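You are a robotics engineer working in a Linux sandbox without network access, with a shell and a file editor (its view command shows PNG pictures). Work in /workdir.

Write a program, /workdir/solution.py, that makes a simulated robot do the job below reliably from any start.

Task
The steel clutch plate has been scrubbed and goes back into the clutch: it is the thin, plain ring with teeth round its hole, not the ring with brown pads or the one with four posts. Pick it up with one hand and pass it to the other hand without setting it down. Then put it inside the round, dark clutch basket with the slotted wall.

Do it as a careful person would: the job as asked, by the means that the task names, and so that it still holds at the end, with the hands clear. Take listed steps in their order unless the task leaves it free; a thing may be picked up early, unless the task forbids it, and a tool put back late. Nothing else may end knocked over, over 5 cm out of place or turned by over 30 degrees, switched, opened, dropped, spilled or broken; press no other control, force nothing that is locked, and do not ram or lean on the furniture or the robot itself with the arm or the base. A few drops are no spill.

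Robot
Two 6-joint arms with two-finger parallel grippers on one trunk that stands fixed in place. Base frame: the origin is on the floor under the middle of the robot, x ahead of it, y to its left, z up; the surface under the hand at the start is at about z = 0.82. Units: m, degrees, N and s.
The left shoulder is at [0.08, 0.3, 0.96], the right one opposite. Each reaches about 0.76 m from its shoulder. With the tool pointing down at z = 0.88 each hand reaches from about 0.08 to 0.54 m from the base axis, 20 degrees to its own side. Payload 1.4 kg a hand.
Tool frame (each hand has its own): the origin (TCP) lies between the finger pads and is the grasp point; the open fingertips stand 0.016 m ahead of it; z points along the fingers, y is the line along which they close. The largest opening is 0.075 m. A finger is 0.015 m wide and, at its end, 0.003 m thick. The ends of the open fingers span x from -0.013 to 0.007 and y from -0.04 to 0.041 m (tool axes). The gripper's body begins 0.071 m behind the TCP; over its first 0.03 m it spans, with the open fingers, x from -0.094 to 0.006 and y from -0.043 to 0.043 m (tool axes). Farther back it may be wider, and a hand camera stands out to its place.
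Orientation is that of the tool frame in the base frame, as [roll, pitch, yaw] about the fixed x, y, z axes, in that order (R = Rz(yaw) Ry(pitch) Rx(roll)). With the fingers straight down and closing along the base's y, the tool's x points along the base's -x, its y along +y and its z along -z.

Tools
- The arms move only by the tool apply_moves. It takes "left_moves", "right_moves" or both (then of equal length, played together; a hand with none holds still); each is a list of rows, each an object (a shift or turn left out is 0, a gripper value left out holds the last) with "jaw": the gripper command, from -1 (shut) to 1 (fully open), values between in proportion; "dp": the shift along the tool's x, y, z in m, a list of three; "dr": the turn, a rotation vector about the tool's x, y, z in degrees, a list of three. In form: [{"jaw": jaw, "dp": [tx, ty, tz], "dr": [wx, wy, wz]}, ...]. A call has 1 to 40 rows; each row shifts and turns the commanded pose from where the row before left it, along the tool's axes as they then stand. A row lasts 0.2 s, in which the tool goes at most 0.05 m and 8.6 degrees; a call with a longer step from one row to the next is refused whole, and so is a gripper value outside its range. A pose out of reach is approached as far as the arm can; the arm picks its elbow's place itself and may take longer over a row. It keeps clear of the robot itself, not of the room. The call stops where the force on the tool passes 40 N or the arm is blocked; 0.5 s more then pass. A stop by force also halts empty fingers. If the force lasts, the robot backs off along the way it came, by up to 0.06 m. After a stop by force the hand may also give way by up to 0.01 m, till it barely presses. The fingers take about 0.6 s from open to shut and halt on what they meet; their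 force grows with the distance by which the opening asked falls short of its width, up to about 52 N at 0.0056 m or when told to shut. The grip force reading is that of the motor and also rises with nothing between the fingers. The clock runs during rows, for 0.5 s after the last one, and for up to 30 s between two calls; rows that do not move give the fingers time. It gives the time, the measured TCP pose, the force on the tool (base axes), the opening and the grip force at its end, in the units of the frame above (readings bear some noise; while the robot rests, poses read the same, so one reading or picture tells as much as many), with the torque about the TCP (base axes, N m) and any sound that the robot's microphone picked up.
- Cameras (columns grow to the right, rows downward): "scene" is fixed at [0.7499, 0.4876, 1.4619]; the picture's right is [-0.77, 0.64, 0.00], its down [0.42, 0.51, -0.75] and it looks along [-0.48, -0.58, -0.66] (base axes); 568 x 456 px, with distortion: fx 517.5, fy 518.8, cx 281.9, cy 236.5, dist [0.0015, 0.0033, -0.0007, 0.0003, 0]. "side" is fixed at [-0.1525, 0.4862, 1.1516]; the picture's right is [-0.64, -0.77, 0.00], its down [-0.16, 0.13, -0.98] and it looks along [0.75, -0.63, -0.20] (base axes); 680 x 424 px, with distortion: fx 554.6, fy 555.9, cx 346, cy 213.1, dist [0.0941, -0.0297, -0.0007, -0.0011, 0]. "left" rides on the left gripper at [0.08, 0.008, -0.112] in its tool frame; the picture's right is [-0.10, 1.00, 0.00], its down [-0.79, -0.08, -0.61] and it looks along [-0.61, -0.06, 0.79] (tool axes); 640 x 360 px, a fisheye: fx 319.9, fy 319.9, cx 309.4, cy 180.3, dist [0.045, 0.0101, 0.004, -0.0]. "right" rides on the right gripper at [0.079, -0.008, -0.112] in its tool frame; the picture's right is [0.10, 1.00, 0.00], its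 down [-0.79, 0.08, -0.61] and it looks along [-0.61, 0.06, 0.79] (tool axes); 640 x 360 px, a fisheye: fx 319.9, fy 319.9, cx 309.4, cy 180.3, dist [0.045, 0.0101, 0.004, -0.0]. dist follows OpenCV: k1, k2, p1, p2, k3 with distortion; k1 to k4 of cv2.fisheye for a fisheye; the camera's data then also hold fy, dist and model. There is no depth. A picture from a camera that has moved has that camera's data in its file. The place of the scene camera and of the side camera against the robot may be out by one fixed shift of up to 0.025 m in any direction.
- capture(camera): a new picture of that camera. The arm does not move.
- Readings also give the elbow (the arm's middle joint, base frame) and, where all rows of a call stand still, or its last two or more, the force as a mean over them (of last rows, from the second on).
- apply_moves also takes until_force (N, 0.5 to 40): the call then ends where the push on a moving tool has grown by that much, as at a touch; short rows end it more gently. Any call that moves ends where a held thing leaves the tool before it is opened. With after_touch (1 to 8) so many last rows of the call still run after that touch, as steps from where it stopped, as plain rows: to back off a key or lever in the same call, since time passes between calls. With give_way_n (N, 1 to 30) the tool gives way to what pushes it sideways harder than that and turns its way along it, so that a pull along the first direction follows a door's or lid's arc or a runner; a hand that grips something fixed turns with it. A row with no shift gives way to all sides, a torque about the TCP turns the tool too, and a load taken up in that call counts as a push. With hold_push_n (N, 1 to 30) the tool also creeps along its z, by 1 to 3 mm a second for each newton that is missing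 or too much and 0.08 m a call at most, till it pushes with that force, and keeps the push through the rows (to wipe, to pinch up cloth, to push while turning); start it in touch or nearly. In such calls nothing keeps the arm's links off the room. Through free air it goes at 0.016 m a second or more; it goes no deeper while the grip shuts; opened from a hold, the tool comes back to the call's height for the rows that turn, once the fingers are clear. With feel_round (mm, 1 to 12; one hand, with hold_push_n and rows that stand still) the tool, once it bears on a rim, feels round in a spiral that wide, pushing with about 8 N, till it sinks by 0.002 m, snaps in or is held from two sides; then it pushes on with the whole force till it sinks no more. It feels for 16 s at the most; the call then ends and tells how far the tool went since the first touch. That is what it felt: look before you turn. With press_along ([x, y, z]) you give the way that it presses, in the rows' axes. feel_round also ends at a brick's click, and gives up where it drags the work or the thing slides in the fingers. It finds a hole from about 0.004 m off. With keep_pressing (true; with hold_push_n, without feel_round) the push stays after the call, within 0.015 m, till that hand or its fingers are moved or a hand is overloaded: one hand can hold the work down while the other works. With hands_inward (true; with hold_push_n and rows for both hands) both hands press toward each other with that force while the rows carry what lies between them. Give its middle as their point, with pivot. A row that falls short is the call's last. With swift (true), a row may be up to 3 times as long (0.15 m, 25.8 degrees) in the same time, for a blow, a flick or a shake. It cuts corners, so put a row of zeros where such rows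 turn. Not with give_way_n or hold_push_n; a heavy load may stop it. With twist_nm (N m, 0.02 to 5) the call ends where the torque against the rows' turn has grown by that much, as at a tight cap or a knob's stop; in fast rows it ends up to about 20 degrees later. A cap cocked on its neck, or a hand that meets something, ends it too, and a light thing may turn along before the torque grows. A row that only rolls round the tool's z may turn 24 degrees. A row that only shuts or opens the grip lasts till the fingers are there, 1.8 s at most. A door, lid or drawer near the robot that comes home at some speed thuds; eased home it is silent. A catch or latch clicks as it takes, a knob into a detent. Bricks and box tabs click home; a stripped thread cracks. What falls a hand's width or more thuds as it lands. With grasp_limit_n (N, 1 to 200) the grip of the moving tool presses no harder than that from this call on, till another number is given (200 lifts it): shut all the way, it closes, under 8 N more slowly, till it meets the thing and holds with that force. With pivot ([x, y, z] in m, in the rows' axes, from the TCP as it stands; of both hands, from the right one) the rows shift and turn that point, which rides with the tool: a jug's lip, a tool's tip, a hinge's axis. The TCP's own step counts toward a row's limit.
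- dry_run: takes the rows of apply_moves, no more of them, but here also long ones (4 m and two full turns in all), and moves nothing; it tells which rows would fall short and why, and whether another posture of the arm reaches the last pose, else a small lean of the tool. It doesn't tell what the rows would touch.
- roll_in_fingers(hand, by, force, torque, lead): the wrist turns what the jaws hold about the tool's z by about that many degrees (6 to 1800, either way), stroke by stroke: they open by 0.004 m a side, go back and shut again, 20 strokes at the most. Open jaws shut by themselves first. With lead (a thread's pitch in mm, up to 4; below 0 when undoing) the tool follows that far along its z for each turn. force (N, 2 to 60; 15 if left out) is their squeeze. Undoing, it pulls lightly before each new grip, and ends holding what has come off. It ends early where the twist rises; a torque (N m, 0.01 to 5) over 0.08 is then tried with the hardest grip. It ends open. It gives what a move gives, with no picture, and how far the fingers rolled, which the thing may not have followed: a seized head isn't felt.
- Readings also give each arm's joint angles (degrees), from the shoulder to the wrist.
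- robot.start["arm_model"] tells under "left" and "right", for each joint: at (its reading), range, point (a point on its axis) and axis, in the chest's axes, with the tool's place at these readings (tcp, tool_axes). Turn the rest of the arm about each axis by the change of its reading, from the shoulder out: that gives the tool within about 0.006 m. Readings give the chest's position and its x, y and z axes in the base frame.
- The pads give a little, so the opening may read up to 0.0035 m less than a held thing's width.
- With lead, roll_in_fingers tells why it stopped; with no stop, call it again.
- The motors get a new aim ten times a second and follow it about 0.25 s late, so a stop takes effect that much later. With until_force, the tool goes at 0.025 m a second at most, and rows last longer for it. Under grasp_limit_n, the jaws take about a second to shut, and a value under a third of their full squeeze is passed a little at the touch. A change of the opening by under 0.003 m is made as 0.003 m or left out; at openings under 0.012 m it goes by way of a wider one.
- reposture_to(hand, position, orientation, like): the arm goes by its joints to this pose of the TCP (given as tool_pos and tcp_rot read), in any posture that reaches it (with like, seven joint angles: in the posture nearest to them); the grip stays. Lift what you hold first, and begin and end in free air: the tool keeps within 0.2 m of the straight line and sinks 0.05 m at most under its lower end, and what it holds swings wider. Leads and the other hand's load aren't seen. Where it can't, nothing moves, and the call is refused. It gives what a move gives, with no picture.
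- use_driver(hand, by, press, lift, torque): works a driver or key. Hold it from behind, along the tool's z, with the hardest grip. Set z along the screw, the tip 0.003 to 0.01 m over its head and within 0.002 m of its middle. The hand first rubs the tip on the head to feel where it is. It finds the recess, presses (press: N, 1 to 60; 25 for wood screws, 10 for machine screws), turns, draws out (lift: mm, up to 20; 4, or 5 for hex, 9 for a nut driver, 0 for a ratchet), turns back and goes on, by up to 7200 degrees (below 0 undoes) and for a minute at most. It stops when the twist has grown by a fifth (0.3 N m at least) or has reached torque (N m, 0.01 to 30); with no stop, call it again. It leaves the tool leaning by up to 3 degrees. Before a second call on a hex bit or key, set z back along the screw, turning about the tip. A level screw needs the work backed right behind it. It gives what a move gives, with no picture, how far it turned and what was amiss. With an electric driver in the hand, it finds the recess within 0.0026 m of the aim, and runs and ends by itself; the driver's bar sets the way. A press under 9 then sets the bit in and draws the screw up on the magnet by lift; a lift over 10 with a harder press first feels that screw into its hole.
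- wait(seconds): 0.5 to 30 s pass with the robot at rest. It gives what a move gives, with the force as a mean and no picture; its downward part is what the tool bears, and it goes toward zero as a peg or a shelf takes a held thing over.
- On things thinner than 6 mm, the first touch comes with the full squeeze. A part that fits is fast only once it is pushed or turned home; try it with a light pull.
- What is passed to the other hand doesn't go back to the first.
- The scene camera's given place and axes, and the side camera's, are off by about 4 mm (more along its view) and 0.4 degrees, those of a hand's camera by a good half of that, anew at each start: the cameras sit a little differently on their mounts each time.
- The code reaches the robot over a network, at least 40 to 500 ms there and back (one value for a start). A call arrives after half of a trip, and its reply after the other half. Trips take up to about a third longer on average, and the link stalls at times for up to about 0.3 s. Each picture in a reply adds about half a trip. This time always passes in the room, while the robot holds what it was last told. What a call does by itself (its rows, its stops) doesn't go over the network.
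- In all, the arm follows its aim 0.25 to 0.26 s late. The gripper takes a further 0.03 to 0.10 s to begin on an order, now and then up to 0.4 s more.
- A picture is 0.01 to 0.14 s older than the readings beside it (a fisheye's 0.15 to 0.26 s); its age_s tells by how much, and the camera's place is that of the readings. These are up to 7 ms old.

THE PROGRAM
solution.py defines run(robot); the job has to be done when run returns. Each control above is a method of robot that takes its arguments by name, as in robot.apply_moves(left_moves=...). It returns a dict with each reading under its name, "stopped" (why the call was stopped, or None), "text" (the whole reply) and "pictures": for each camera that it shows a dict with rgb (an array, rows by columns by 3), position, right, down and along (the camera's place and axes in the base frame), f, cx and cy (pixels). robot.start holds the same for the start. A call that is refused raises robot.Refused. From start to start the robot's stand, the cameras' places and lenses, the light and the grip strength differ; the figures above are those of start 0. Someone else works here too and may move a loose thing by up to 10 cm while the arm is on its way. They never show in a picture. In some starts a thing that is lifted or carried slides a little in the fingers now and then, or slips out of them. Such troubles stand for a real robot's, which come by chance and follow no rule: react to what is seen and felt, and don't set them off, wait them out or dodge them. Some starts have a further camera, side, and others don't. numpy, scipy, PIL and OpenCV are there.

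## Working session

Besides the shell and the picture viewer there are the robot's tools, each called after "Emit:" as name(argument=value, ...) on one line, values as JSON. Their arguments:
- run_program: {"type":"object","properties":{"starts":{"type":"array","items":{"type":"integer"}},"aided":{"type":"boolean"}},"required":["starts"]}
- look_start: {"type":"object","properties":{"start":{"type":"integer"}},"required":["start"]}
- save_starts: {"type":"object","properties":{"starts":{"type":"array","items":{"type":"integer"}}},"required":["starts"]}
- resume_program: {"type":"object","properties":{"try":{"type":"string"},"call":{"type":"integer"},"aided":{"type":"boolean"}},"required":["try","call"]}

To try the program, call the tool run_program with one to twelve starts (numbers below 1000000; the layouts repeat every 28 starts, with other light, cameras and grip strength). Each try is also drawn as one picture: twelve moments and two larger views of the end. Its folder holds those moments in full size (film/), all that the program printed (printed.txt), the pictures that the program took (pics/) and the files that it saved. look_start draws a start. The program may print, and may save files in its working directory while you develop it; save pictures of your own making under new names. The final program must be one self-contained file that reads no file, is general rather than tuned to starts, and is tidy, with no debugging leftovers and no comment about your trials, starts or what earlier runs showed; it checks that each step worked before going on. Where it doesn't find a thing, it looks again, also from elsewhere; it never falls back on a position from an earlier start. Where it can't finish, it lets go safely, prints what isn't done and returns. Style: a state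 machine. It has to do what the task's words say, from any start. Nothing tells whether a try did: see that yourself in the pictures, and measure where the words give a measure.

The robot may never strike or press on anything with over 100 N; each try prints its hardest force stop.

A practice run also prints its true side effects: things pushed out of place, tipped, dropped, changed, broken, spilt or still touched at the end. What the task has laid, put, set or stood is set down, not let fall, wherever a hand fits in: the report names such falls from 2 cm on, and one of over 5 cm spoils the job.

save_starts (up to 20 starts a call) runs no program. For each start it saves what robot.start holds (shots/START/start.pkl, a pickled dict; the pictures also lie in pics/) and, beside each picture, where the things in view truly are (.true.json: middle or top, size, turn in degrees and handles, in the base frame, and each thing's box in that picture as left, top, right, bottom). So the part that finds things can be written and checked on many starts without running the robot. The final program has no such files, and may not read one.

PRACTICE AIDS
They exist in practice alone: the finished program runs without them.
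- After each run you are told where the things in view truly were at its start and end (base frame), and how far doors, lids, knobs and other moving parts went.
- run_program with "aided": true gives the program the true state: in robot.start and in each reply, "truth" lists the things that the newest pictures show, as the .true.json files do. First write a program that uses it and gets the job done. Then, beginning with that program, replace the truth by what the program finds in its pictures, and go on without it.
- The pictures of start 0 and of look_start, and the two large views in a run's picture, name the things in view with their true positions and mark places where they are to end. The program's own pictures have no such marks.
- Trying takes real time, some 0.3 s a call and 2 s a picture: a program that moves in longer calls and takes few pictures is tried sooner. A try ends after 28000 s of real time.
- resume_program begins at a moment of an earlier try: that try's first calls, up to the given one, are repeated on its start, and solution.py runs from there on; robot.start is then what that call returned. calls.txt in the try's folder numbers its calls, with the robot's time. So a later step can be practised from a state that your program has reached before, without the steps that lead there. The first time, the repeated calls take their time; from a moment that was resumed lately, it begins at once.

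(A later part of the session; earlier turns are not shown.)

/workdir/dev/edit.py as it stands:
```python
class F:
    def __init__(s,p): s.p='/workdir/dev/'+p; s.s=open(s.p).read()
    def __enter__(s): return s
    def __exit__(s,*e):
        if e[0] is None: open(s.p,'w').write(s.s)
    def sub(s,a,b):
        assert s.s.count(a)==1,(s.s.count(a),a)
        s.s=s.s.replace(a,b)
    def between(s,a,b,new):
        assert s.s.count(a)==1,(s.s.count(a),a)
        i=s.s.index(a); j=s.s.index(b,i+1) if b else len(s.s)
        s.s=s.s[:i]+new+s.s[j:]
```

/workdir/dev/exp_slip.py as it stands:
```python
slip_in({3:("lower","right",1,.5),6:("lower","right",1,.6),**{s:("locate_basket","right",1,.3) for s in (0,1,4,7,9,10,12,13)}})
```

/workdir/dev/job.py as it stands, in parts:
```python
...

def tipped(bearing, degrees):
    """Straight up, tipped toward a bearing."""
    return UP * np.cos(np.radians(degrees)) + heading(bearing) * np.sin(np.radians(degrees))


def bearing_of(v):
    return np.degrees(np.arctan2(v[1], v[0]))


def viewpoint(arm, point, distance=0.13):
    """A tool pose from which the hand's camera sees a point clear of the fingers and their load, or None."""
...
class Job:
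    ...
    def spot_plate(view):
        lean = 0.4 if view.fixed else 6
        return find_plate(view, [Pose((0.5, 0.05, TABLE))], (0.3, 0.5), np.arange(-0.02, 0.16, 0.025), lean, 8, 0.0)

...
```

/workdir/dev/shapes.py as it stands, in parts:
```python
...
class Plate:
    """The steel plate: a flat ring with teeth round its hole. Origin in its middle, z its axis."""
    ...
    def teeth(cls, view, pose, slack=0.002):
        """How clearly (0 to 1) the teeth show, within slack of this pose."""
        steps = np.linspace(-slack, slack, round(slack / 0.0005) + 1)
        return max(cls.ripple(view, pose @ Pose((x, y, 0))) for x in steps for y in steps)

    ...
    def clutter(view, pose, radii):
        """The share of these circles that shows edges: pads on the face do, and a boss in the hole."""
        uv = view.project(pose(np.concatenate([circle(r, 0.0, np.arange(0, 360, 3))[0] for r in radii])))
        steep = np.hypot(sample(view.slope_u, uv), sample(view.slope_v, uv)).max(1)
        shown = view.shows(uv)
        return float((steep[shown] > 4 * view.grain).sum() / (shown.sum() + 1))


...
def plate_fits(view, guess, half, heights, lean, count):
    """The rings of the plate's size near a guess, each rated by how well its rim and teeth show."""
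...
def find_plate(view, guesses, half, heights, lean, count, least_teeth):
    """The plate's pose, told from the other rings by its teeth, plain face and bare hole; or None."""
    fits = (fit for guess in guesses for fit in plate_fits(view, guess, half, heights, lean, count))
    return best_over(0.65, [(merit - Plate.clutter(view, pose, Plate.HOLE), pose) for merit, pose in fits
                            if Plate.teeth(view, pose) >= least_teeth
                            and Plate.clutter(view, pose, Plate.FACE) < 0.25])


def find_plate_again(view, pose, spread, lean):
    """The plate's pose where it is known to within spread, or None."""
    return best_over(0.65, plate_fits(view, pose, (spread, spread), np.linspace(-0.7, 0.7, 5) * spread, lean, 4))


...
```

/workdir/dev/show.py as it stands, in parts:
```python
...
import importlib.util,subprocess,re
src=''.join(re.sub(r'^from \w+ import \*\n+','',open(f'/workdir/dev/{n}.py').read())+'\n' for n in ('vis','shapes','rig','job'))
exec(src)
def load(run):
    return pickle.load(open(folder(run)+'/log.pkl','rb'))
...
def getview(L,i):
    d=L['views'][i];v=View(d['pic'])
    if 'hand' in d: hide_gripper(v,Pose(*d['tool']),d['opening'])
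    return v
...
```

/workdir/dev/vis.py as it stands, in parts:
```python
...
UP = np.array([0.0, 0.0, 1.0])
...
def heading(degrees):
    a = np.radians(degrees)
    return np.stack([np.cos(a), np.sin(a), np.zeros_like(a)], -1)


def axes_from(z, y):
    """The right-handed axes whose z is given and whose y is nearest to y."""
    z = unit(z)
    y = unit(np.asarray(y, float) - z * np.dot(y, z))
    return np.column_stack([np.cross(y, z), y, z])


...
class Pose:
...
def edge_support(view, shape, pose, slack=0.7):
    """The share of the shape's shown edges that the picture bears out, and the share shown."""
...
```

View /tmp/a.png

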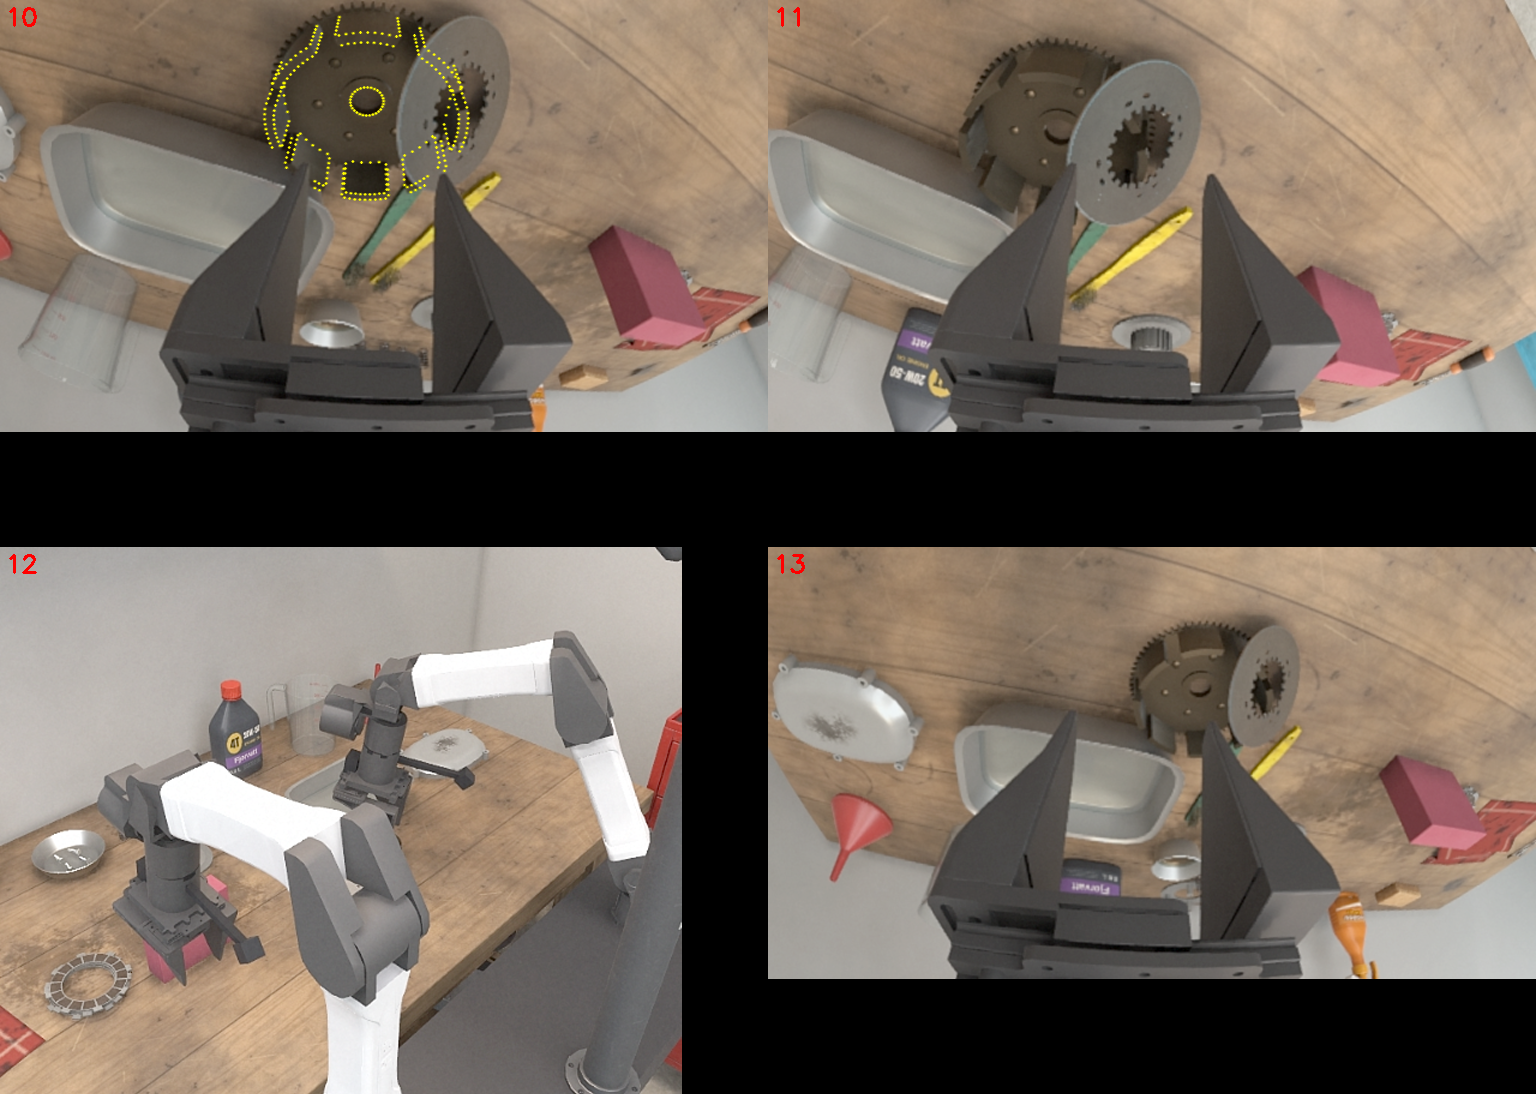

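```bash
cd /workdir; cat > dev/t22.py <<'EOF'
import sys,time; sys.path.insert(0,'/workdir/dev')
from show import *
L=load('21:6')
for f in L['fits']:
    if f[0]==11 and f[1]=='find_plate': g=f[5][0][0]; break
v=getview(L,11); guess=Pose(*g); print(guess.p)
search = ((0.13, 0.13), (-0.04, -0.02, 0, 0.02, 0.04), 6, 6, 0.3)
for deg in (28,36,45,55):
  for lean in (6,12):
    t=time.time()
    leaning = [Pose(guess.p, axes_from(tipped(b, deg), (0, 1, 0))) for b in range(0, 360, 60)]
    p=find_plate(v,leaning,(0.13, 0.13), (-0.04, -0.02, 0, 0.02, 0.04), lean, 6, 0.3)
    print(deg,lean,p and (p.p.round(3),p.z.round(2),edge_support(v,Plate,p),Plate.teeth(v,p)),round(time.time()-t,1))
    fits=sorted((f for g in leaning for f in plate_fits(v,g,(0.13, 0.13), (-0.04, -0.02, 0, 0.02, 0.04), lean, 6)),key=lambda f:-f[0])
    for m,p in fits[:2]: print('    ',round(m,2),p.p.round(3),p.z.round(2),round(Plate.teeth(v,p),2),Plate.clutter(v,p,Plate.HOLE),Plate.clutter(v,p,Plate.FACE))
EOF
python3 dev/t22.py
```

```text
[ 0.4418 -0.0988  0.82  ]
28 6 None 0.7
     0.72 [ 0.472 -0.07   0.78 ] [-0.46  0.2   0.87] 0.18 0.6786703601108033 0.19667590027700832
     0.71 [ 0.462 -0.081  0.802] [-0.29  0.43  0.86] 0.2 0.6481994459833795 0.2742382271468144
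28 12 None 0.7
     0.7 [ 0.471 -0.07   0.781] [-0.46  0.21  0.86] 0.17 0.6620498614958449 0.19667590027700832
     0.68 [ 0.468 -0.073  0.791] [-0.42  0.26  0.87] 0.19 0.6343490304709142 0.23268698060941828
36 6 (array([ 0.441, -0.093,  0.861]), array([-0.45,  0.51,  0.73]), (0.8968324885703844, 0.8888888888888888), 0.7725399561370516) 0.7
     1.34 [ 0.441 -0.093  0.861] [-0.45  0.51  0.73] 0.77 0.5318559556786704 0.039660056657223795
     1.09 [ 0.442 -0.093  0.859] [-0.46  0.5   0.73] 0.82 0.5263157894736842 0.04788732394366197
36 12 None 0.7
     1.11 [ 0.442 -0.093  0.859] [-0.47  0.5   0.73] 0.8 0.5318559556786704 0.04788732394366197
     1.1 [ 0.442 -0.093  0.859] [-0.47  0.5   0.73] 0.81 0.5346260387811634 0.05084745762711865
45 6 (array([ 0.441, -0.094,  0.862]), array([-0.45,  0.51,  0.73]), (0.8941040484871001, 0.8819444444444444), 0.8397413244958465) 0.7
     1.39 [ 0.441 -0.094  0.862] [-0.45  0.51  0.73] 0.84 0.5346260387811634 0.0453257790368272
     1.38 [ 0.441 -0.094  0.862] [-0.45  0.51  0.73] 0.83 0.5318559556786704 0.0453257790368272
45 12 None 0.7
     1.09 [ 0.442 -0.093  0.859] [-0.47  0.5   0.73] 0.81 0.5290858725761773 0.0480225988700565
     1.09 [ 0.442 -0.093  0.859] [-0.47  0.5   0.73] 0.81 0.5263157894736842 0.0480225988700565
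55 6 None 0.7
     0.78 [ 0.436 -0.1    0.865] [-0.33 -0.82  0.46] 0.17 0.518005540166205 0.054285714285714284
     0.75 [ 0.437 -0.099  0.865] [-0.33 -0.82  0.47] 0.21 0.5152354570637119 0.05413105413105413
55 12 None 0.7
     0.78 [ 0.436 -0.1    0.865] [-0.33 -0.82  0.46] 0.17 0.518005540166205 0.054285714285714284
     0.73 [ 0.472 -0.078  0.778] [-0.42 -0.74  0.53] 0.17 0.7313019390581718 0.2077562326869806
```

```bash
cd /workdir/dev; cat > /tmp/e.py <<'EOF'
import sys; sys.path.insert(0,'/workdir/dev')
from edit import F
T='''def tipped(bearing, degrees):
    """Straight up, tipped toward a bearing."""
    return UP * np.cos(np.radians(degrees)) + heading(bearing) * np.sin(np.radians(degrees))


def bearing_of(v):
    return np.degrees(np.arctan2(v[1], v[0]))


'''
with F('job.py') as f:
    f.sub(T,"")
    f.sub('''        search = ((0.13, 0.13), (-0.04, -0.02, 0, 0.02, 0.04), 6, 6, 0.3)
        leaning = [Pose(guess.p, axes_from(tipped(bearing, 28), (0, 1, 0))) for bearing in range(0, 360, 60)]
        plate = find_plate(view, [Pose(guess.p)], *search) or find_plate(view, leaning, *search)
''','''        plate = find_plate_near(view, guess.p)
''')
with F('vis.py') as f:
    f.sub("def axes_from(z, y):",T+"def axes_from(z, y):")
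with F('shapes.py') as f:
    f.sub("def find_plate_again(",'''def find_plate_near(view, place):
    """The plate's pose in a close view of a place, whether it lies flat or leans on something; or None."""
    for tilt, bearings in ((0, [0]), (28, range(0, 360, 60)), (48, range(0, 360, 45))):
        guesses = [Pose(place, axes_from(tipped(bearing, tilt), (0, 1, 0))) for bearing in bearings]
        plate = find_plate(view, guesses, (0.13, 0.13), (-0.04, -0.02, 0, 0.02, 0.04), 6, 6, 0.3)
        if plate is not None:
            return plate
    return None


def find_plate_again(''')
EOF
python3 /tmp/e.py; python3 build.py exp_base.py exp_slip.py; python3 -c "import ast;ast.parse(open('/workdir/solution.py').read())"
```

```text
(no output)
```

Emit:
run_program(starts=[0,1,3,4,6,7,9,10,12,13])

```text
start 0: the program ran to its end; ended at 185 s after 115 calls; force stops 0; side effects: none; picture: runs/022_start0/film.png
truly, at the start (base frame, m): steel clutch plate middle [0.52, 0.2, 0.931], turned 0.0 degrees; clutch basket top [0.48, -0.15, 0.825], turned 0.0 degrees; brake cable box middle [0.52, 0.2, 0.875], turned 90.0 degrees; clutch basket middle [0.48, -0.15, 0.84], turned 0.0 degrees; friction disc middle [0.578, 0.341, 0.828], turned 26.0 degrees; friction disc middle [0.578, 0.343, 0.825], turned 13.0 degrees; friction disc middle [0.578, 0.345, 0.822], turned 0.0 degrees; wash tray middle [0.618, -0.255, 0.847], turned 90.0 degrees; green nylon brush middle [0.598, -0.082, 0.83], turned 0.0 degrees; sprocket cover middle [0.611, -0.543, 0.834], turned 88.0 degrees; yellow wire brush middle [0.593, -0.039, 0.83], turned -8.0 degrees; red rag middle [0.628, 0.57, 0.823], its own corners [[0.532, 0.436, 0.821], [0.75, 0.47, 0.821],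 [0.721, 0.704, 0.821], [0.498, 0.673, 0.821]], 99% lying open; clutch hub middle [0.718, 0.07, 0.837], turned 0.0 degrees
truly, at the end (base frame, m): steel clutch plate middle [0.48, -0.149, 0.826], turned 156.0 degrees; clutch basket top [0.481, -0.15, 0.825], turned 0.0 degrees; clutch basket middle [0.481, -0.15, 0.84], turned 0.0 degrees; wash tray middle [0.618, -0.255, 0.847], turned 90.0 degrees; green nylon brush middle [0.598, -0.082, 0.83], turned 0.0 degrees; yellow wire brush middle [0.593, -0.039, 0.83], turned -8.0 degrees; brake cable box middle [0.52, 0.2, 0.875], turned 90.0 degrees; friction disc middle [0.578, 0.341, 0.828], turned 26.0 degrees; friction disc middle [0.578, 0.343, 0.825], turned 13.0 degrees; friction disc middle [0.578, 0.345, 0.822], turned 0.0 degrees; oil dish middle [0.778, -0.07, 0.838], turned 0.0 degrees; clutch hub middle [0.718, 0.07, 0.837], turned 0.0 degrees; sprocket cover middle [0.611, -0.543, 0.834], turned 88.0 degrees; red rag middle [0.628, 0.57, 0.823], its own corners [[0.532, 0.436, 0.821], [0.75, 0.47, 0.821], [0.721, 0.704, 0.821], [0.498, 0.673, 0.821]], 99% lying open; purple-label oil bottle middle [0.878, -0.19, 0.919], turned -90.0 degrees; red cap middle [0.878, -0.19, 1.01], turned -90.0 degrees
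survey locate_plate pinch offer take hand_over locate_basket [Setback: TEST slip.] regroup locate_plate pick_by_wall [STOP stopped in row 4 (right hand): the held thing left the tool; the commanded pose is now the measured one []] [Setback: stopped in row 4 (right hand): the held thing left the tool; the commanded pose is now the measured one.] regroup locate_plate pick_by_wall lower release verify finish [Done: the plate was passed from hand to hand and lies flat in the basket.]

start 1: the program ran to its end; ended at 197 s after 98 calls; force stops 0; side effects: none; picture: runs/022_start1/film.png
truly, at the start (base frame, m): steel clutch plate middle [0.57, 0.2, 0.931], turned 0.0 degrees; clutch basket top [0.53, -0.15, 0.825], turned 0.0 degrees; brake cable box middle [0.57, 0.2, 0.875], turned 90.0 degrees; clutch basket middle [0.53, -0.15, 0.84], turned 0.0 degrees; friction disc middle [0.628, 0.341, 0.828], turned 26.0 degrees; friction disc middle [0.628, 0.343, 0.825], turned 13.0 degrees; friction disc middle [0.628, 0.345, 0.822], turned 0.0 degrees; wash tray middle [0.668, -0.255, 0.847], turned 90.0 degrees; green nylon brush middle [0.648, -0.082, 0.83], turned 0.0 degrees; sprocket cover middle [0.661, -0.543, 0.834], turned 88.0 degrees; yellow wire brush middle [0.643, -0.039, 0.83], turned -8.0 degrees; red rag middle [0.678, 0.57, 0.823], its own corners [[0.582, 0.436, 0.821], [0.8, 0.47, 0.821], [0.771, 0.704, 0.821], [0.548, 0.673, 0.821]], 99% lying open; clutch hub middle [0.768, 0.07, 0.837], turned 0.0 degrees
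truly, at the end (base frame, m): steel clutch plate middle [0.53, -0.15, 0.826], turned 119.0 degrees; clutch basket top [0.531, -0.15, 0.825], turned 0.0 degrees; clutch basket middle [0.531, -0.15, 0.84], turned 0.0 degrees; green nylon brush middle [0.648, -0.082, 0.83], turned 0.0 degrees; wash tray middle [0.668, -0.255, 0.847], turned 90.0 degrees; yellow wire brush middle [0.643, -0.039, 0.83], turned -8.0 degrees; brake cable box middle [0.57, 0.2, 0.875], turned 90.0 degrees; friction disc middle [0.628, 0.341, 0.828], turned 26.0 degrees; friction disc middle [0.628, 0.343, 0.825], turned 13.0 degrees; friction disc middle [0.628, 0.345, 0.822], turned 0.0 degrees; oil dish middle [0.828, -0.07, 0.838], turned 0.0 degrees; clutch hub middle [0.768, 0.07, 0.837], turned 0.0 degrees; sprocket cover middle [0.661, -0.543, 0.834], turned 88.0 degrees; purple-label oil bottle middle [0.928, -0.19, 0.919], turned -90.0 degrees; red cap middle [0.928, -0.19, 1.01], turned -90.0 degrees
survey locate_plate pinch offer take hand_over locate_basket [Setback: TEST slip.] regroup locate_plate pick_by_wall lower release verify finish [Done: the plate was passed from hand to hand and lies flat in the basket.]

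start 3: the program ran to its end; ended at 161 s after 95 calls; force stops 0; side effects: none; picture: runs/022_start3/film.png
truly, at the start (base frame, m): steel clutch plate middle [0.52, 0.2, 0.931], turned 0.0 degrees; clutch basket top [0.48, -0.15, 0.825], turned 0.0 degrees; brake cable box middle [0.52, 0.2, 0.875], turned 90.0 degrees; clutch basket middle [0.48, -0.15, 0.84], turned 0.0 degrees; friction disc middle [0.578, 0.341, 0.828], turned 26.0 degrees; friction disc middle [0.578, 0.343, 0.825], turned 13.0 degrees; friction disc middle [0.578, 0.345, 0.822], turned 0.0 degrees; wash tray middle [0.618, -0.255, 0.847], turned 90.0 degrees; right workbench drawer middle [0.521, -0.277, 0.678], slid to 0.0 (shut 0.0, open 0.545); left workbench drawer middle [0.521, 0.418, 0.678], slid to 0.0 (shut 0.0, open 0.545); green nylon brush middle [0.598, -0.082, 0.83], turned 0.0 degrees; sprocket cover middle [0.611, -0.543, 0.834], turned 88.0 degrees; yellow wire brush middle [0.593, -0.039, 0.83], turned -8.0 degrees; red rag middle [0.628, 0.57, 0.823], its own corners [[0.532, 0.436, 0.821], [0.75, 0.47, 0.821], [0.721, 0.704, 0.821], [0.498, 0.673, 0.821]], 99% lying open; clutch hub middle [0.718, 0.07, 0.837], turned 0.0 degrees; oil dish middle [0.778, -0.07, 0.838], turned 0.0 degrees
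truly, at the end (base frame, m): steel clutch plate middle [0.481, -0.15, 0.826], turned 140.0 degrees; clutch basket top [0.481, -0.15, 0.825], turned 0.0 degrees; clutch basket middle [0.481, -0.15, 0.84], turned 0.0 degrees; wash tray middle [0.618, -0.255, 0.847], turned 90.0 degrees; green nylon brush middle [0.598, -0.082, 0.83], turned 0.0 degrees; yellow wire brush middle [0.593, -0.039, 0.83], turned -8.0 degrees; brake cable box middle [0.52, 0.2, 0.875], turned 90.0 degrees; friction disc middle [0.578, 0.341, 0.828], turned 26.0 degrees; friction disc middle [0.578, 0.343, 0.825], turned 13.0 degrees; friction disc middle [0.578, 0.345, 0.822], turned 0.0 degrees; right workbench drawer middle [0.521, -0.277, 0.678], slid to 0.0 (shut 0.0, open 0.545); oil dish middle [0.778, -0.07, 0.838], turned 0.0 degrees; clutch hub middle [0.718, 0.07, 0.837], turned 0.0 degrees; left workbench drawer middle [0.521, 0.418, 0.678], slid to 0.0 (shut 0.0, open 0.545); sprocket cover middle [0.611, -0.543, 0.834], turned 88.0 degrees; red rag middle [0.628, 0.57, 0.823], its own corners [[0.532, 0.436, 0.821], [0.75, 0.47, 0.821], [0.721, 0.704, 0.821], [0.498, 0.673, 0.821]], 99% lying open
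truly, parts that move: right workbench drawer slides from 0 (shut) to 545 (open) mm: 0 at the start, 0 to 0 on the way, 0 at the end; left workbench drawer slides from 0 (shut) to 545 (open) mm: 0 at the start, 0 to 0 on the way, 0 at the end
survey locate_plate pinch offer take hand_over locate_basket lower [Setback: TEST slip.] regroup locate_plate pick_by_wall lower release verify finish [Done: the plate was passed from hand to hand and lies flat in the basket.]

start 4: the program ran to its end; ended at 365 s after 193 calls; force stops 0; side effects: none; picture: runs/022_start4/film.png
truly, at the start (base frame, m): steel clutch plate middle [0.57, 0.2, 0.931], turned 0.0 degrees; clutch basket top [0.53, -0.15, 0.825], turned 0.0 degrees; brake cable box middle [0.57, 0.2, 0.875], turned 90.0 degrees; clutch basket middle [0.53, -0.15, 0.84], turned 0.0 degrees; friction disc middle [0.628, 0.341, 0.828], turned 26.0 degrees; friction disc middle [0.628, 0.343, 0.825], turned 13.0 degrees; friction disc middle [0.628, 0.345, 0.822], turned 0.0 degrees; wash tray middle [0.668, -0.255, 0.847], turned 90.0 degrees; green nylon brush middle [0.648, -0.082, 0.83], turned 0.0 degrees; sprocket cover middle [0.661, -0.543, 0.834], turned 88.0 degrees; yellow wire brush middle [0.643, -0.039, 0.83], turned -8.0 degrees; red rag middle [0.678, 0.57, 0.823], its own corners [[0.582, 0.436, 0.821], [0.8, 0.47, 0.821], [0.771, 0.704, 0.821], [0.548, 0.673, 0.821]], 99% lying open; clutch hub middle [0.768, 0.07, 0.837], turned 0.0 degrees
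truly, at the end (base frame, m): steel clutch plate middle [0.529, -0.15, 0.826], turned -132.0 degrees; clutch basket top [0.531, -0.15, 0.825], turned 0.0 degrees; clutch basket middle [0.531, -0.15, 0.84], turned 0.0 degrees; wash tray middle [0.668, -0.255, 0.847], turned 90.0 degrees; green nylon brush middle [0.648, -0.082, 0.83], turned 0.0 degrees; yellow wire brush middle [0.643, -0.039, 0.83], turned -8.0 degrees; brake cable box middle [0.57, 0.2, 0.875], turned 90.0 degrees; friction disc middle [0.628, 0.341, 0.828], turned 26.0 degrees; friction disc middle [0.628, 0.343, 0.825], turned 13.0 degrees; friction disc middle [0.628, 0.345, 0.822], turned 0.0 degrees; oil dish middle [0.828, -0.07, 0.838], turned 0.0 degrees; clutch hub middle [0.768, 0.07, 0.837], turned 0.0 degrees; sprocket cover middle [0.661, -0.543, 0.834], turned 88.0 degrees; red cap middle [0.928, -0.19, 1.01], turned -90.0 degrees; purple-label oil bottle middle [0.928, -0.19, 0.919], turned -90.0 degrees
survey locate_plate pinch offer take hand_over locate_basket [Setback: TEST slip.] regroup locate_plate pick_by_wall [Setback: the right hand did not close on the plate.] regroup locate_plate pick_by_wall [STOP stopped in row 10 (right hand): the held thing left the tool; the commanded pose is now the measured one []] [Setback: stopped in row 10 (right hand): the held thing left the tool; the commanded pose is now the measured one.] regroup locate_plate pick_by_wall lower [STOP stopped in row 20 (right hand): the held thing left the tool; the commanded pose is now the measured one []] [Setback: stopped in row 20 (right hand): the held thing left the tool; the commanded pose is now the measured one.] regroup locate_plate pick_by_wall lower [STOP stopped in row 30 (right hand): the held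 thing left the tool; the commanded pose is now the measured one []] [Setback: stopped in row 30 (right hand): the held thing left the tool; the commanded pose is now the measured one.] regroup locate_plate pick_by_wall lower release verify finish [Done: the plate was passed from hand to hand and lies flat in the basket.]

start 6: the program ran to its end; ended at 140 s after 94 calls; force stops 0; side effects: none; picture: runs/022_start6/film.png
truly, at the start (base frame, m): steel clutch plate middle [0.52, 0.2, 0.931], turned 0.0 degrees; clutch basket top [0.48, -0.15, 0.825], turned 0.0 degrees; brake cable box middle [0.52, 0.2, 0.875], turned 90.0 degrees; clutch basket middle [0.48, -0.15, 0.84], turned 0.0 degrees; friction disc middle [0.578, 0.341, 0.828], turned 26.0 degrees; friction disc middle [0.578, 0.343, 0.825], turned 13.0 degrees; friction disc middle [0.578, 0.345, 0.822], turned 0.0 degrees; wash tray middle [0.618, -0.255, 0.847], turned 90.0 degrees; right workbench drawer middle [0.521, -0.277, 0.678], slid to 0.0 (shut 0.0, open 0.545); green nylon brush middle [0.598, -0.082, 0.83], turned 0.0 degrees; sprocket cover middle [0.611, -0.543, 0.834], turned 88.0 degrees; yellow wire brush middle [0.593, -0.039, 0.83], turned -8.0 degrees; red rag middle [0.628, 0.57, 0.823], its own corners [[0.532, 0.436, 0.821], [0.75, 0.47, 0.821], [0.721, 0.704, 0.821], [0.498, 0.673, 0.821]], 99% lying open; clutch hub middle [0.718, 0.07, 0.837], turned 0.0 degrees; oil dish middle [0.778, -0.07, 0.838], turned 0.0 degrees; clutch bolt middle [0.839, 0.225, 0.828], turned -12.0 degrees
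truly, at the end (base frame, m): steel clutch plate middle [0.481, -0.15, 0.826], turned 15.0 degrees; clutch basket top [0.481, -0.15, 0.825], turned 0.0 degrees; clutch basket middle [0.481, -0.15, 0.84], turned 0.0 degrees; green nylon brush middle [0.598, -0.082, 0.83], turned 0.0 degrees; wash tray middle [0.618, -0.255, 0.847], turned 90.0 degrees; brake cable box middle [0.52, 0.2, 0.875], turned 90.0 degrees; yellow wire brush middle [0.593, -0.039, 0.83], turned -8.0 degrees; friction disc middle [0.578, 0.341, 0.828], turned 26.0 degrees; friction disc middle [0.578, 0.343, 0.825], turned 13.0 degrees; friction disc middle [0.578, 0.345, 0.822], turned 0.0 degrees; right workbench drawer middle [0.521, -0.277, 0.678], slid to 0.0 (shut 0.0, open 0.545); oil dish middle [0.778, -0.07, 0.838], turned 0.0 degrees; clutch hub middle [0.718, 0.07, 0.837], turned 0.0 degrees; sprocket cover middle [0.611, -0.543, 0.834], turned 88.0 degrees; red rag middle [0.628, 0.57, 0.823], its own corners [[0.532, 0.436, 0.821], [0.75, 0.47, 0.821], [0.721, 0.704, 0.821], [0.498, 0.673, 0.821]], 99% lying open; red cap middle [0.878, -0.19, 1.01], turned -90.0 degrees
truly, parts that move: right workbench drawer slides from 0 (shut) to 545 (open) mm: 0 at the start, 0 to 0 on the way, 0 at the end
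survey locate_plate pinch offer take hand_over locate_basket lower [Setback: TEST slip.] regroup locate_plate pick_by_wall lower release verify finish [Done: the plate was passed from hand to hand and lies flat in the basket.]

start 7: the program ran to its end; ended at 349 s after 194 calls; force stops 1, the hardest at 40 N; side effects: none; picture: runs/022_start7/film.png
truly, at the start (base frame, m): steel clutch plate middle [0.57, 0.2, 0.931], turned 0.0 degrees; clutch basket top [0.53, -0.15, 0.825], turned 0.0 degrees; brake cable box middle [0.57, 0.2, 0.875], turned 90.0 degrees; clutch basket middle [0.53, -0.15, 0.84], turned 0.0 degrees; friction disc middle [0.628, 0.341, 0.828], turned 26.0 degrees; friction disc middle [0.628, 0.343, 0.825], turned 13.0 degrees; friction disc middle [0.628, 0.345, 0.822], turned 0.0 degrees; right workbench drawer middle [0.571, -0.277, 0.678], slid to 0.0 (shut 0.0, open 0.545); wash tray middle [0.668, -0.255, 0.847], turned 90.0 degrees; left workbench drawer middle [0.571, 0.418, 0.678], slid to 0.0 (shut 0.0, open 0.545); green nylon brush middle [0.648, -0.082, 0.83], turned 0.0 degrees; sprocket cover middle [0.661, -0.543, 0.834], turned 88.0 degrees; yellow wire brush middle [0.643, -0.039, 0.83], turned -8.0 degrees; red rag middle [0.678, 0.57, 0.823], its own corners [[0.582, 0.436, 0.821], [0.8, 0.47, 0.821], [0.771, 0.704, 0.821], [0.548, 0.673, 0.821]], 99% lying open; clutch hub middle [0.768, 0.07, 0.837], turned 0.0 degrees
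truly, at the end (base frame, m): steel clutch plate middle [0.529, -0.151, 0.826], turned 89.0 degrees; clutch basket top [0.531, -0.15, 0.825], turned 0.0 degrees; clutch basket middle [0.531, -0.15, 0.84], turned 0.0 degrees; green nylon brush middle [0.648, -0.082, 0.83], turned 0.0 degrees; wash tray middle [0.668, -0.255, 0.847], turned 90.0 degrees; yellow wire brush middle [0.644, -0.039, 0.83], turned -8.0 degrees; brake cable box middle [0.571, 0.2, 0.875], turned 90.0 degrees; right workbench drawer middle [0.571, -0.277, 0.678], slid to 0.0 (shut 0.0, open 0.545); friction disc middle [0.628, 0.341, 0.828], turned 26.0 degrees; friction disc middle [0.628, 0.343, 0.825], turned 13.0 degrees; friction disc middle [0.628, 0.345, 0.822], turned 0.0 degrees; oil dish middle [0.828, -0.07, 0.838], turned 0.0 degrees; clutch hub middle [0.768, 0.07, 0.837], turned 0.0 degrees; left workbench drawer middle [0.571, 0.418, 0.678], slid to 0.0 (shut 0.0, open 0.545); sprocket cover middle [0.661, -0.543, 0.834], turned 88.0 degrees; red cap middle [0.928, -0.19, 1.01], turned -90.0 degrees
truly, parts that move: right workbench drawer slides from 0 (shut) to 545 (open) mm: 0 at the start, 0 to 0 on the way, 0 at the end; left workbench drawer slides from 0 (shut) to 545 (open) mm: 0 at the start, 0 to 0 on the way, 0 at the end
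t hand): the held thing left the tool; the commanded pose is now the measured one []] [TEXT ['stops so far: 1, the hardest at 40 N']] [Setback: stopped in row 5 (right hand): the held thing left the tool; the commanded pose is now the measured one.] regroup [TEXT ['stops so far: 1, the hardest at 40 N']] [TEXT ['stops so far: 1, the hardest at 40 N']] [TEXT ['stops so far: 1, the hardest at 40 N']] [TEXT ['stops so far: 1, the hardest at 40 N']] [TEXT ['stops so far: 1, the hardest at 40 N']] locate_plate [TEXT ['stops so far: 1, the hardest at 40 N']] [TEXT ['stops so far: 1, the hardest at 40 N']] pick_by_wall [TEXT ['stops so far: 1, the hardest at 40 N']] [TEXT ['stops so far: 1, the hardest at 40 N']] [TEXT ['stops so far: 1, the hardest at 40 N']] [TEXT ['stops so far: 1, the hardest at 40 N']] [TEXT ['stops so far: 1, the hardest at 40 N']] [TEXT ['stops so far: 1, the hardest at 40 N']] [TEXT ['stops so far: 1, the hardest at 40 N']] [TEXT ['stops so far: 1, the hardest at 40 N']] [TEXT ['stops so far: 1, the hardest at 40 N']] [TEXT ['stops so far: 1, the hardest at 40 N']] [TEXT ['stops so far: 1, the hardest at 40 N']] [TEXT ['stops so far: 1, the hardest at 40 N']] [TEXT ['stops so far: 1, the hardest at 40 N']] [TEXT ['stops so far: 1, the hardest at 40 N']] [TEXT ['stops so far: 1, the hardest at 40 N']] lower [TEXT ['stops so far: 1, the hardest at 40 N']] [TEXT ['stops so far: 1, the hardest at 40 N']] [TEXT ['stops so far: 1, the hardest at 40 N']] [TEXT ['stops so far: 1, the hardest at 40 N']] [TEXT ['stops so far: 1, the hardest at 40 N']] [TEXT ['stops so far: 1, the hardest at 40 N']] [TEXT ['stops so far: 1, the hardest at 40 N']] [TEXT ['stops so far: 1, the hardest at 40 N']] [TEXT ['stops so far: 1, the hardest at 40 N']] [TEXT ['stops so far: 1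, the hardest at 40 N']] [TEXT ['stops so far: 1, the hardest at 40 N']] [TEXT ['stops so far: 1, the hardest at 40 N']] [TEXT ['stops so far: 1, the hardest at 40 N']] [TEXT ['stops so far: 1, the hardest at 40 N']] [TEXT ['stops so far: 1, the hardest at 40 N']] [TEXT ['stops so far: 1, the hardest at 40 N']] [TEXT ['stops so far: 1, the hardest at 40 N']] [TEXT ['stops so far: 1, the hardest at 40 N']] release [TEXT ['stops so far: 1, the hardest at 40 N']] [TEXT ['stops so far: 1, the hardest at 40 N']] verify [TEXT ['stops so far: 1, the hardest at 40 N']] [TEXT ['stops so far: 1, the hardest at 40 N']] finish [Done: the plate was passed from hand to hand and lies flat in the basket.]

start 9: the program ran to its end; ended at 166 s after 91 calls; force stops 0; side effects: none; picture: runs/022_start9/film.png
truly, at the start (base frame, m): steel clutch plate middle [0.52, 0.2, 0.931], turned 0.0 degrees; clutch basket top [0.48, -0.15, 0.825], turned 0.0 degrees; brake cable box middle [0.52, 0.2, 0.875], turned 90.0 degrees; clutch basket middle [0.48, -0.15, 0.84], turned 0.0 degrees; friction disc middle [0.578, 0.341, 0.828], turned 26.0 degrees; friction disc middle [0.578, 0.343, 0.825], turned 13.0 degrees; friction disc middle [0.578, 0.345, 0.822], turned 0.0 degrees; wash tray middle [0.618, -0.255, 0.847], turned 90.0 degrees; green nylon brush middle [0.598, -0.082, 0.83], turned 0.0 degrees; sprocket cover middle [0.611, -0.543, 0.834], turned 88.0 degrees; yellow wire brush middle [0.593, -0.039, 0.83], turned -8.0 degrees; red rag middle [0.628, 0.57, 0.823], its own corners [[0.532, 0.436, 0.821], [0.75, 0.47, 0.821], [0.721, 0.704, 0.821], [0.498, 0.673, 0.821]], 99% lying open; clutch hub middle [0.718, 0.07, 0.837], turned 0.0 degrees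; oil dish middle [0.778, -0.07, 0.838], turned 0.0 degrees; clutch bolt middle [0.839, 0.225, 0.828], turned -12.0 degrees
truly, at the end (base frame, m): steel clutch plate middle [0.48, -0.149, 0.826], turned -60.0 degrees; clutch basket top [0.482, -0.15, 0.825], turned 0.0 degrees; clutch basket middle [0.482, -0.15, 0.84], turned 0.0 degrees; wash tray middle [0.618, -0.255, 0.847], turned 90.0 degrees; green nylon brush middle [0.598, -0.082, 0.83], turned 0.0 degrees; brake cable box middle [0.52, 0.2, 0.875], turned 90.0 degrees; yellow wire brush middle [0.593, -0.039, 0.83], turned -8.0 degrees; friction disc middle [0.578, 0.341, 0.828], turned 26.0 degrees; friction disc middle [0.578, 0.343, 0.825], turned 13.0 degrees; friction disc middle [0.578, 0.345, 0.822], turned 0.0 degrees; oil dish middle [0.778, -0.07, 0.838], turned 0.0 degrees; clutch hub middle [0.718, 0.07, 0.837], turned 0.0 degrees; sprocket cover middle [0.611, -0.543, 0.834], turned 88.0 degrees; red rag middle [0.628, 0.57, 0.823], its own corners [[0.532, 0.436, 0.821], [0.75, 0.47, 0.821], [0.721, 0.704, 0.821], [0.498, 0.673, 0.821]], 99% lying open; purple-label oil bottle middle [0.878, -0.19, 0.919], turned -90.0 degrees; red cap middle [0.878, -0.19, 1.01], turned -90.0 degrees
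survey locate_plate pinch offer take hand_over locate_basket [Setback: TEST slip.] regroup locate_plate pick_by_wall lower release verify finish [Done: the plate was passed from hand to hand and lies flat in the basket.]

start 10: the program ran to its end; ended at 139 s after 88 calls; force stops 0; side effects: none; picture: runs/022_start10/film.png
truly, at the start (base frame, m): steel clutch plate middle [0.57, 0.2, 0.931], turned 0.0 degrees; clutch basket top [0.53, -0.15, 0.825], turned 0.0 degrees; brake cable box middle [0.57, 0.2, 0.875], turned 90.0 degrees; clutch basket middle [0.53, -0.15, 0.84], turned 0.0 degrees; friction disc middle [0.628, 0.341, 0.828], turned 26.0 degrees; friction disc middle [0.628, 0.343, 0.825], turned 13.0 degrees; friction disc middle [0.628, 0.345, 0.822], turned 0.0 degrees; wash tray middle [0.668, -0.255, 0.847], turned 90.0 degrees; green nylon brush middle [0.648, -0.082, 0.83], turned 0.0 degrees; sprocket cover middle [0.661, -0.543, 0.834], turned 88.0 degrees; yellow wire brush middle [0.643, -0.039, 0.83], turned -8.0 degrees; red rag middle [0.678, 0.57, 0.823], its own corners [[0.582, 0.436, 0.821], [0.8, 0.47, 0.821], [0.771, 0.704, 0.821], [0.548, 0.673, 0.821]], 99% lying open; clutch hub middle [0.768, 0.07, 0.837], turned 0.0 degrees
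truly, at the end (base frame, m): steel clutch plate middle [0.529, -0.151, 0.826], turned -83.0 degrees; clutch basket top [0.531, -0.15, 0.825], turned 0.0 degrees; clutch basket middle [0.531, -0.15, 0.84], turned 0.0 degrees; green nylon brush middle [0.648, -0.082, 0.83], turned 0.0 degrees; wash tray middle [0.668, -0.255, 0.847], turned 90.0 degrees; yellow wire brush middle [0.643, -0.039, 0.83], turned -8.0 degrees; brake cable box middle [0.57, 0.2, 0.875], turned 90.0 degrees; friction disc middle [0.628, 0.341, 0.828], turned 26.0 degrees; friction disc middle [0.628, 0.343, 0.825], turned 13.0 degrees; friction disc middle [0.628, 0.345, 0.822], turned 0.0 degrees; oil dish middle [0.828, -0.07, 0.838], turned 0.0 degrees; clutch hub middle [0.768, 0.07, 0.837], turned 0.0 degrees; sprocket cover middle [0.661, -0.543, 0.834], turned 88.0 degrees; red cap middle [0.928, -0.19, 1.01], turned -90.0 degrees; purple-label oil bottle middle [0.928, -0.19, 0.919], turned -90.0 degrees
survey locate_plate pinch offer take hand_over locate_basket [Setback: TEST slip.] regroup locate_plate pick_by_wall lower release verify finish [Done: the plate was passed from hand to hand and lies flat in the basket.]

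start 12: the program ran to its end; ended at 162 s after 91 calls; force stops 0; side effects: none; picture: runs/022_start12/film.png
truly, at the start (base frame, m): steel clutch plate middle [0.52, 0.2, 0.931], turned 0.0 degrees; clutch basket top [0.48, -0.15, 0.825], turned 0.0 degrees; brake cable box middle [0.52, 0.2, 0.875], turned 90.0 degrees; clutch basket middle [0.48, -0.15, 0.84], turned 0.0 degrees; friction disc middle [0.578, 0.341, 0.828], turned 26.0 degrees; friction disc middle [0.578, 0.343, 0.825], turned 13.0 degrees; friction disc middle [0.578, 0.345, 0.822], turned 0.0 degrees; wash tray middle [0.618, -0.255, 0.847], turned 90.0 degrees; left workbench drawer middle [0.521, 0.418, 0.678], slid to 0.0 (shut 0.0, open 0.545); green nylon brush middle [0.598, -0.082, 0.83], turned 0.0 degrees; sprocket cover middle [0.611, -0.543, 0.834], turned 88.0 degrees; yellow wire brush middle [0.593, -0.039, 0.83], turned -8.0 degrees; red rag middle [0.628, 0.57, 0.823], its own corners [[0.532, 0.436, 0.821], [0.75, 0.47, 0.821], [0.721, 0.704, 0.821], [0.498, 0.673, 0.821]], 99% lying open; clutch hub middle [0.718, 0.07, 0.837], turned 0.0 degrees; oil dish middle [0.778, -0.07, 0.838], turned 0.0 degrees
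truly, at the end (base frame, m): steel clutch plate middle [0.483, -0.146, 0.826], turned 129.0 degrees; clutch basket top [0.484, -0.148, 0.825], turned 0.0 degrees; clutch basket middle [0.484, -0.148, 0.84], turned 0.0 degrees; green nylon brush middle [0.601, -0.082, 0.83], turned 0.0 degrees; wash tray middle [0.618, -0.255, 0.847], turned 90.0 degrees; yellow wire brush middle [0.593, -0.039, 0.83], turned -8.0 degrees; brake cable box middle [0.52, 0.2, 0.875], turned 90.0 degrees; friction disc middle [0.578, 0.341, 0.828], turned 26.0 degrees; friction disc middle [0.578, 0.343, 0.825], turned 13.0 degrees; friction disc middle [0.578, 0.345, 0.822], turned 0.0 degrees; oil dish middle [0.778, -0.07, 0.838], turned 0.0 degrees; clutch hub middle [0.718, 0.07, 0.837], turned 0.0 degrees; left workbench drawer middle [0.521, 0.418, 0.678], slid to 0.0 (shut 0.0, open 0.545); sprocket cover middle [0.611, -0.543, 0.834], turned 88.0 degrees; purple-label oil bottle middle [0.878, -0.19, 0.919], turned -90.0 degrees; red rag middle [0.628, 0.57, 0.823], its own corners [[0.532, 0.436, 0.821], [0.75, 0.47, 0.821], [0.721, 0.704, 0.821], [0.498, 0.673, 0.821]], 99% lying open
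truly, parts that move: left workbench drawer slides from 0 (shut) to 545 (open) mm: 0 at the start, 0 to 0 on the way, 0 at the end
survey locate_plate pinch offer take hand_over locate_basket [Setback: TEST slip.] regroup locate_plate pick_by_wall lower [STOP stopped in row 1 (right hand): the held thing left the tool; the commanded pose is now the measured one []] [Setback: stopped in row 1 (right hand): the held thing left the tool; the commanded pose is now the measured one.] regroup finish [Done: the plate was passed from hand to hand and lies flat in the basket.]

start 13: the program ran to its end; ended at 113 s after 67 calls; force stops 0; side effects: none; picture: runs/022_start13/film.png
truly, at the start (base frame, m): steel clutch plate middle [0.57, 0.2, 0.931], turned 0.0 degrees; clutch basket top [0.53, -0.15, 0.825], turned 0.0 degrees; brake cable box middle [0.57, 0.2, 0.875], turned 90.0 degrees; clutch basket middle [0.53, -0.15, 0.84], turned 0.0 degrees; friction disc middle [0.628, 0.341, 0.828], turned 26.0 degrees; friction disc middle [0.628, 0.343, 0.825], turned 13.0 degrees; friction disc middle [0.628, 0.345, 0.822], turned 0.0 degrees; wash tray middle [0.668, -0.255, 0.847], turned 90.0 degrees; green nylon brush middle [0.648, -0.082, 0.83], turned 0.0 degrees; sprocket cover middle [0.661, -0.543, 0.834], turned 88.0 degrees; yellow wire brush middle [0.643, -0.039, 0.83], turned -8.0 degrees; red rag middle [0.678, 0.57, 0.823], its own corners [[0.582, 0.436, 0.821], [0.8, 0.47, 0.821], [0.771, 0.704, 0.821], [0.548, 0.673, 0.821]], 99% lying open; clutch hub middle [0.768, 0.07, 0.837], turned 0.0 degrees
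truly, at the end (base frame, m): steel clutch plate middle [0.532, -0.15, 0.826], turned -81.0 degrees; clutch basket top [0.53, -0.15, 0.825], turned 0.0 degrees; clutch basket middle [0.53, -0.15, 0.84], turned 0.0 degrees; green nylon brush middle [0.648, -0.082, 0.83], turned 0.0 degrees; wash tray middle [0.668, -0.255, 0.847], turned 90.0 degrees; yellow wire brush middle [0.643, -0.039, 0.83], turned -8.0 degrees; brake cable box middle [0.57, 0.2, 0.875], turned 90.0 degrees; friction disc middle [0.628, 0.341, 0.828], turned 26.0 degrees; friction disc middle [0.628, 0.343, 0.825], turned 13.0 degrees; friction disc middle [0.628, 0.345, 0.822], turned 0.0 degrees; oil dish middle [0.828, -0.07, 0.838], turned 0.0 degrees; clutch hub middle [0.768, 0.07, 0.837], turned 0.0 degrees; sprocket cover middle [0.661, -0.543, 0.834], turned 88.0 degrees; red cap middle [0.928, -0.19, 1.01], turned -90.0 degrees; purple-label oil bottle middle [0.928, -0.19, 0.919], turned -90.0 degrees
survey locate_plate pinch offer take hand_over locate_basket [Setback: TEST slip.] regroup locate_plate pick_by_wall lower [STOP stopped in row 26 (right hand): the held thing left the tool; the commanded pose is now the measured one []] [Setback: stopped in row 26 (right hand): the held thing left the tool; the commanded pose is now the measured one.] regroup finish [Done: the plate was passed from hand to hand and lies flat in the basket.]
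```

```bash
cd /workdir; grep -v "TEXT" runs/022_start7/trace.txt | grep -n -B22 -A8 "STOP.*force\|STOP.*N " | cut -c1-190 | head -70
```

```text
67-== regroup
68-#63 t116.0 r n2 [419. -54. 918.]  F[ 0. -1.  1.] w0.0 g42.2 JAW
69-#64 t117.3 r n2 [419. -54. 918.]  F[ 0. -0.  0.] w0.0502 g0.0 JAW
70-#65 t118.8 l n3 [ 339.  299. 1009.] err [-1.3 -0.4 -0.1] 0.5 F[ 6. -1.  4.] w0.0502 g0.0
71-#66 t125.0 r n25 [ 487. -168.  951.] err [-1.1 -1.2 -1.2] 0.4 F[-2. -0. -0.] w0.0502 g0.0
72-  v14 Basket [ 528.4 -153.9  817.3] lean 0.1 sup [0.7 0.9] 
73-  v14 teeth-in-basket 0.15
74-== locate_plate
75-#69 t129.8 r n8 [418. -56. 954.] err [-0.1  1.1 -1.1] 0.4 F[ 0. -1. -2.] w0.0502 g0.0
76-  v15 Plate [475.5  -1.4 812.5] lean 1.7 sup [0.79 0.94] teeth 0.60 clut 0.00 0.01 intool [-52.   13.6 152.5] n [-0.16 -0.02 -0.99]
77-== pick_by_wall
78-#72 t133.6 r n2 [418. -56. 954.]  F[ 2.  1. -0.] w0.0502 g0.1 JAW
79-#73 t139.1 r n21 [442. -27. 898.] err [0.6 1.5 2.5] 0.4 F[-8. -7. -3.] w0.0502 g0.2
80-  v16 Plate [472.5  -8.3 821.1] lean 0.6 sup [0.95 0.91] teeth 0.93 clut 0.00 0.00 intool [ -7.5 -33.1  77.8] n [-0.04 -0.02 -1.  ]
81-#76 t142.1 r n4 [436. -16. 860.] err [1.1 1.7 0.2] 0.6 F[ 1. -0.  2.] w0.0502 g0.1
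82-  v17 Plate [471.7  -5.8 817.9] lean 1.7 sup [0.91 0.88] teeth 0.70 clut 0.00 0.03 intool [ -0.9 -37.2  42.7] n [ 0.01  0.02 -1.  ]
83-#79 t145.3 r n5 [432. -19. 837.] err [-1.1 -2.9 -2.5] 1.0 F[8. 5. 2.] w0.05 g0.1
84-#80 t146.4 r n2 [432. -18. 837.] err [-1.4 -2.  -2.4] 0.6 F[ 0.  1. -2.] w0.05 g0.1
85-#81 t147.6 r n2 [435. -14. 841.] err [1.4 2.1 1.5] 0.5 F[ 1. -1. -2.] w0.0502 g0.1
86-  v18 Plate [471.2  -5.  819.1] lean 1.5 sup [0.86 0.88] teeth 0.57 clut 0.02 0.04 intool [  1.  -36.7  23.5] n [-0.02 -0.01 -1.  ]
87-#84 t150.5 r n4 [436. -14. 837.] err [ 2.7  1.1 10.9] 1.3 F[1. 0. 5.] w0.0502 g0.0
88-#85 t152.3 r n4 [431. -16. 836.]  F[-4. -3.  4.] w0.0284 g60.0 JAW
89:  STOP stopped in row 2 (right hand): the force on the tool passed its limit at 40 N (the readings are from after the stop); the commanded pose is now the measured one []
90-#86 t153.4 r n13 [432. -16. 839.] err [ -1.7  -1.1 -47.5] 0.4 F[ 5.  4. -0.] w0.0 g0.0
91-Setback: stopped in row 2 (right hand): the force on the tool passed its limit at 40 N (the readings are from after the stop); the commanded pose is now the measured one.
92-== regroup
93-#87 t154.6 r n2 [431. -16. 838.]  F[-2. -1.  0.] w0.0 g0.0 JAW
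94-#88 t156.8 r n6 [428. -17. 892.] err [-1.5 -0.6 -6.4] 0.6 F[-4. -5. -3.] w0.0 g0.1
95-#89 t158.1 r n2 [429. -16. 899.]  F[-3. -3. -1.] w0.0498 g0.1 JAW
96-#90 t159.6 l n3 [ 339.  300. 1009.] err [-1.6  0.7 -0.4] 0.4 F[-1.  0. -2.] w0.0502 g0.0
97-#91 t165.7 r n23 [ 488. -167.  948.] err [-0.3 -1.  -3.4] 0.4 F[-6. -2. -3.] w0.0498 g0.1
```

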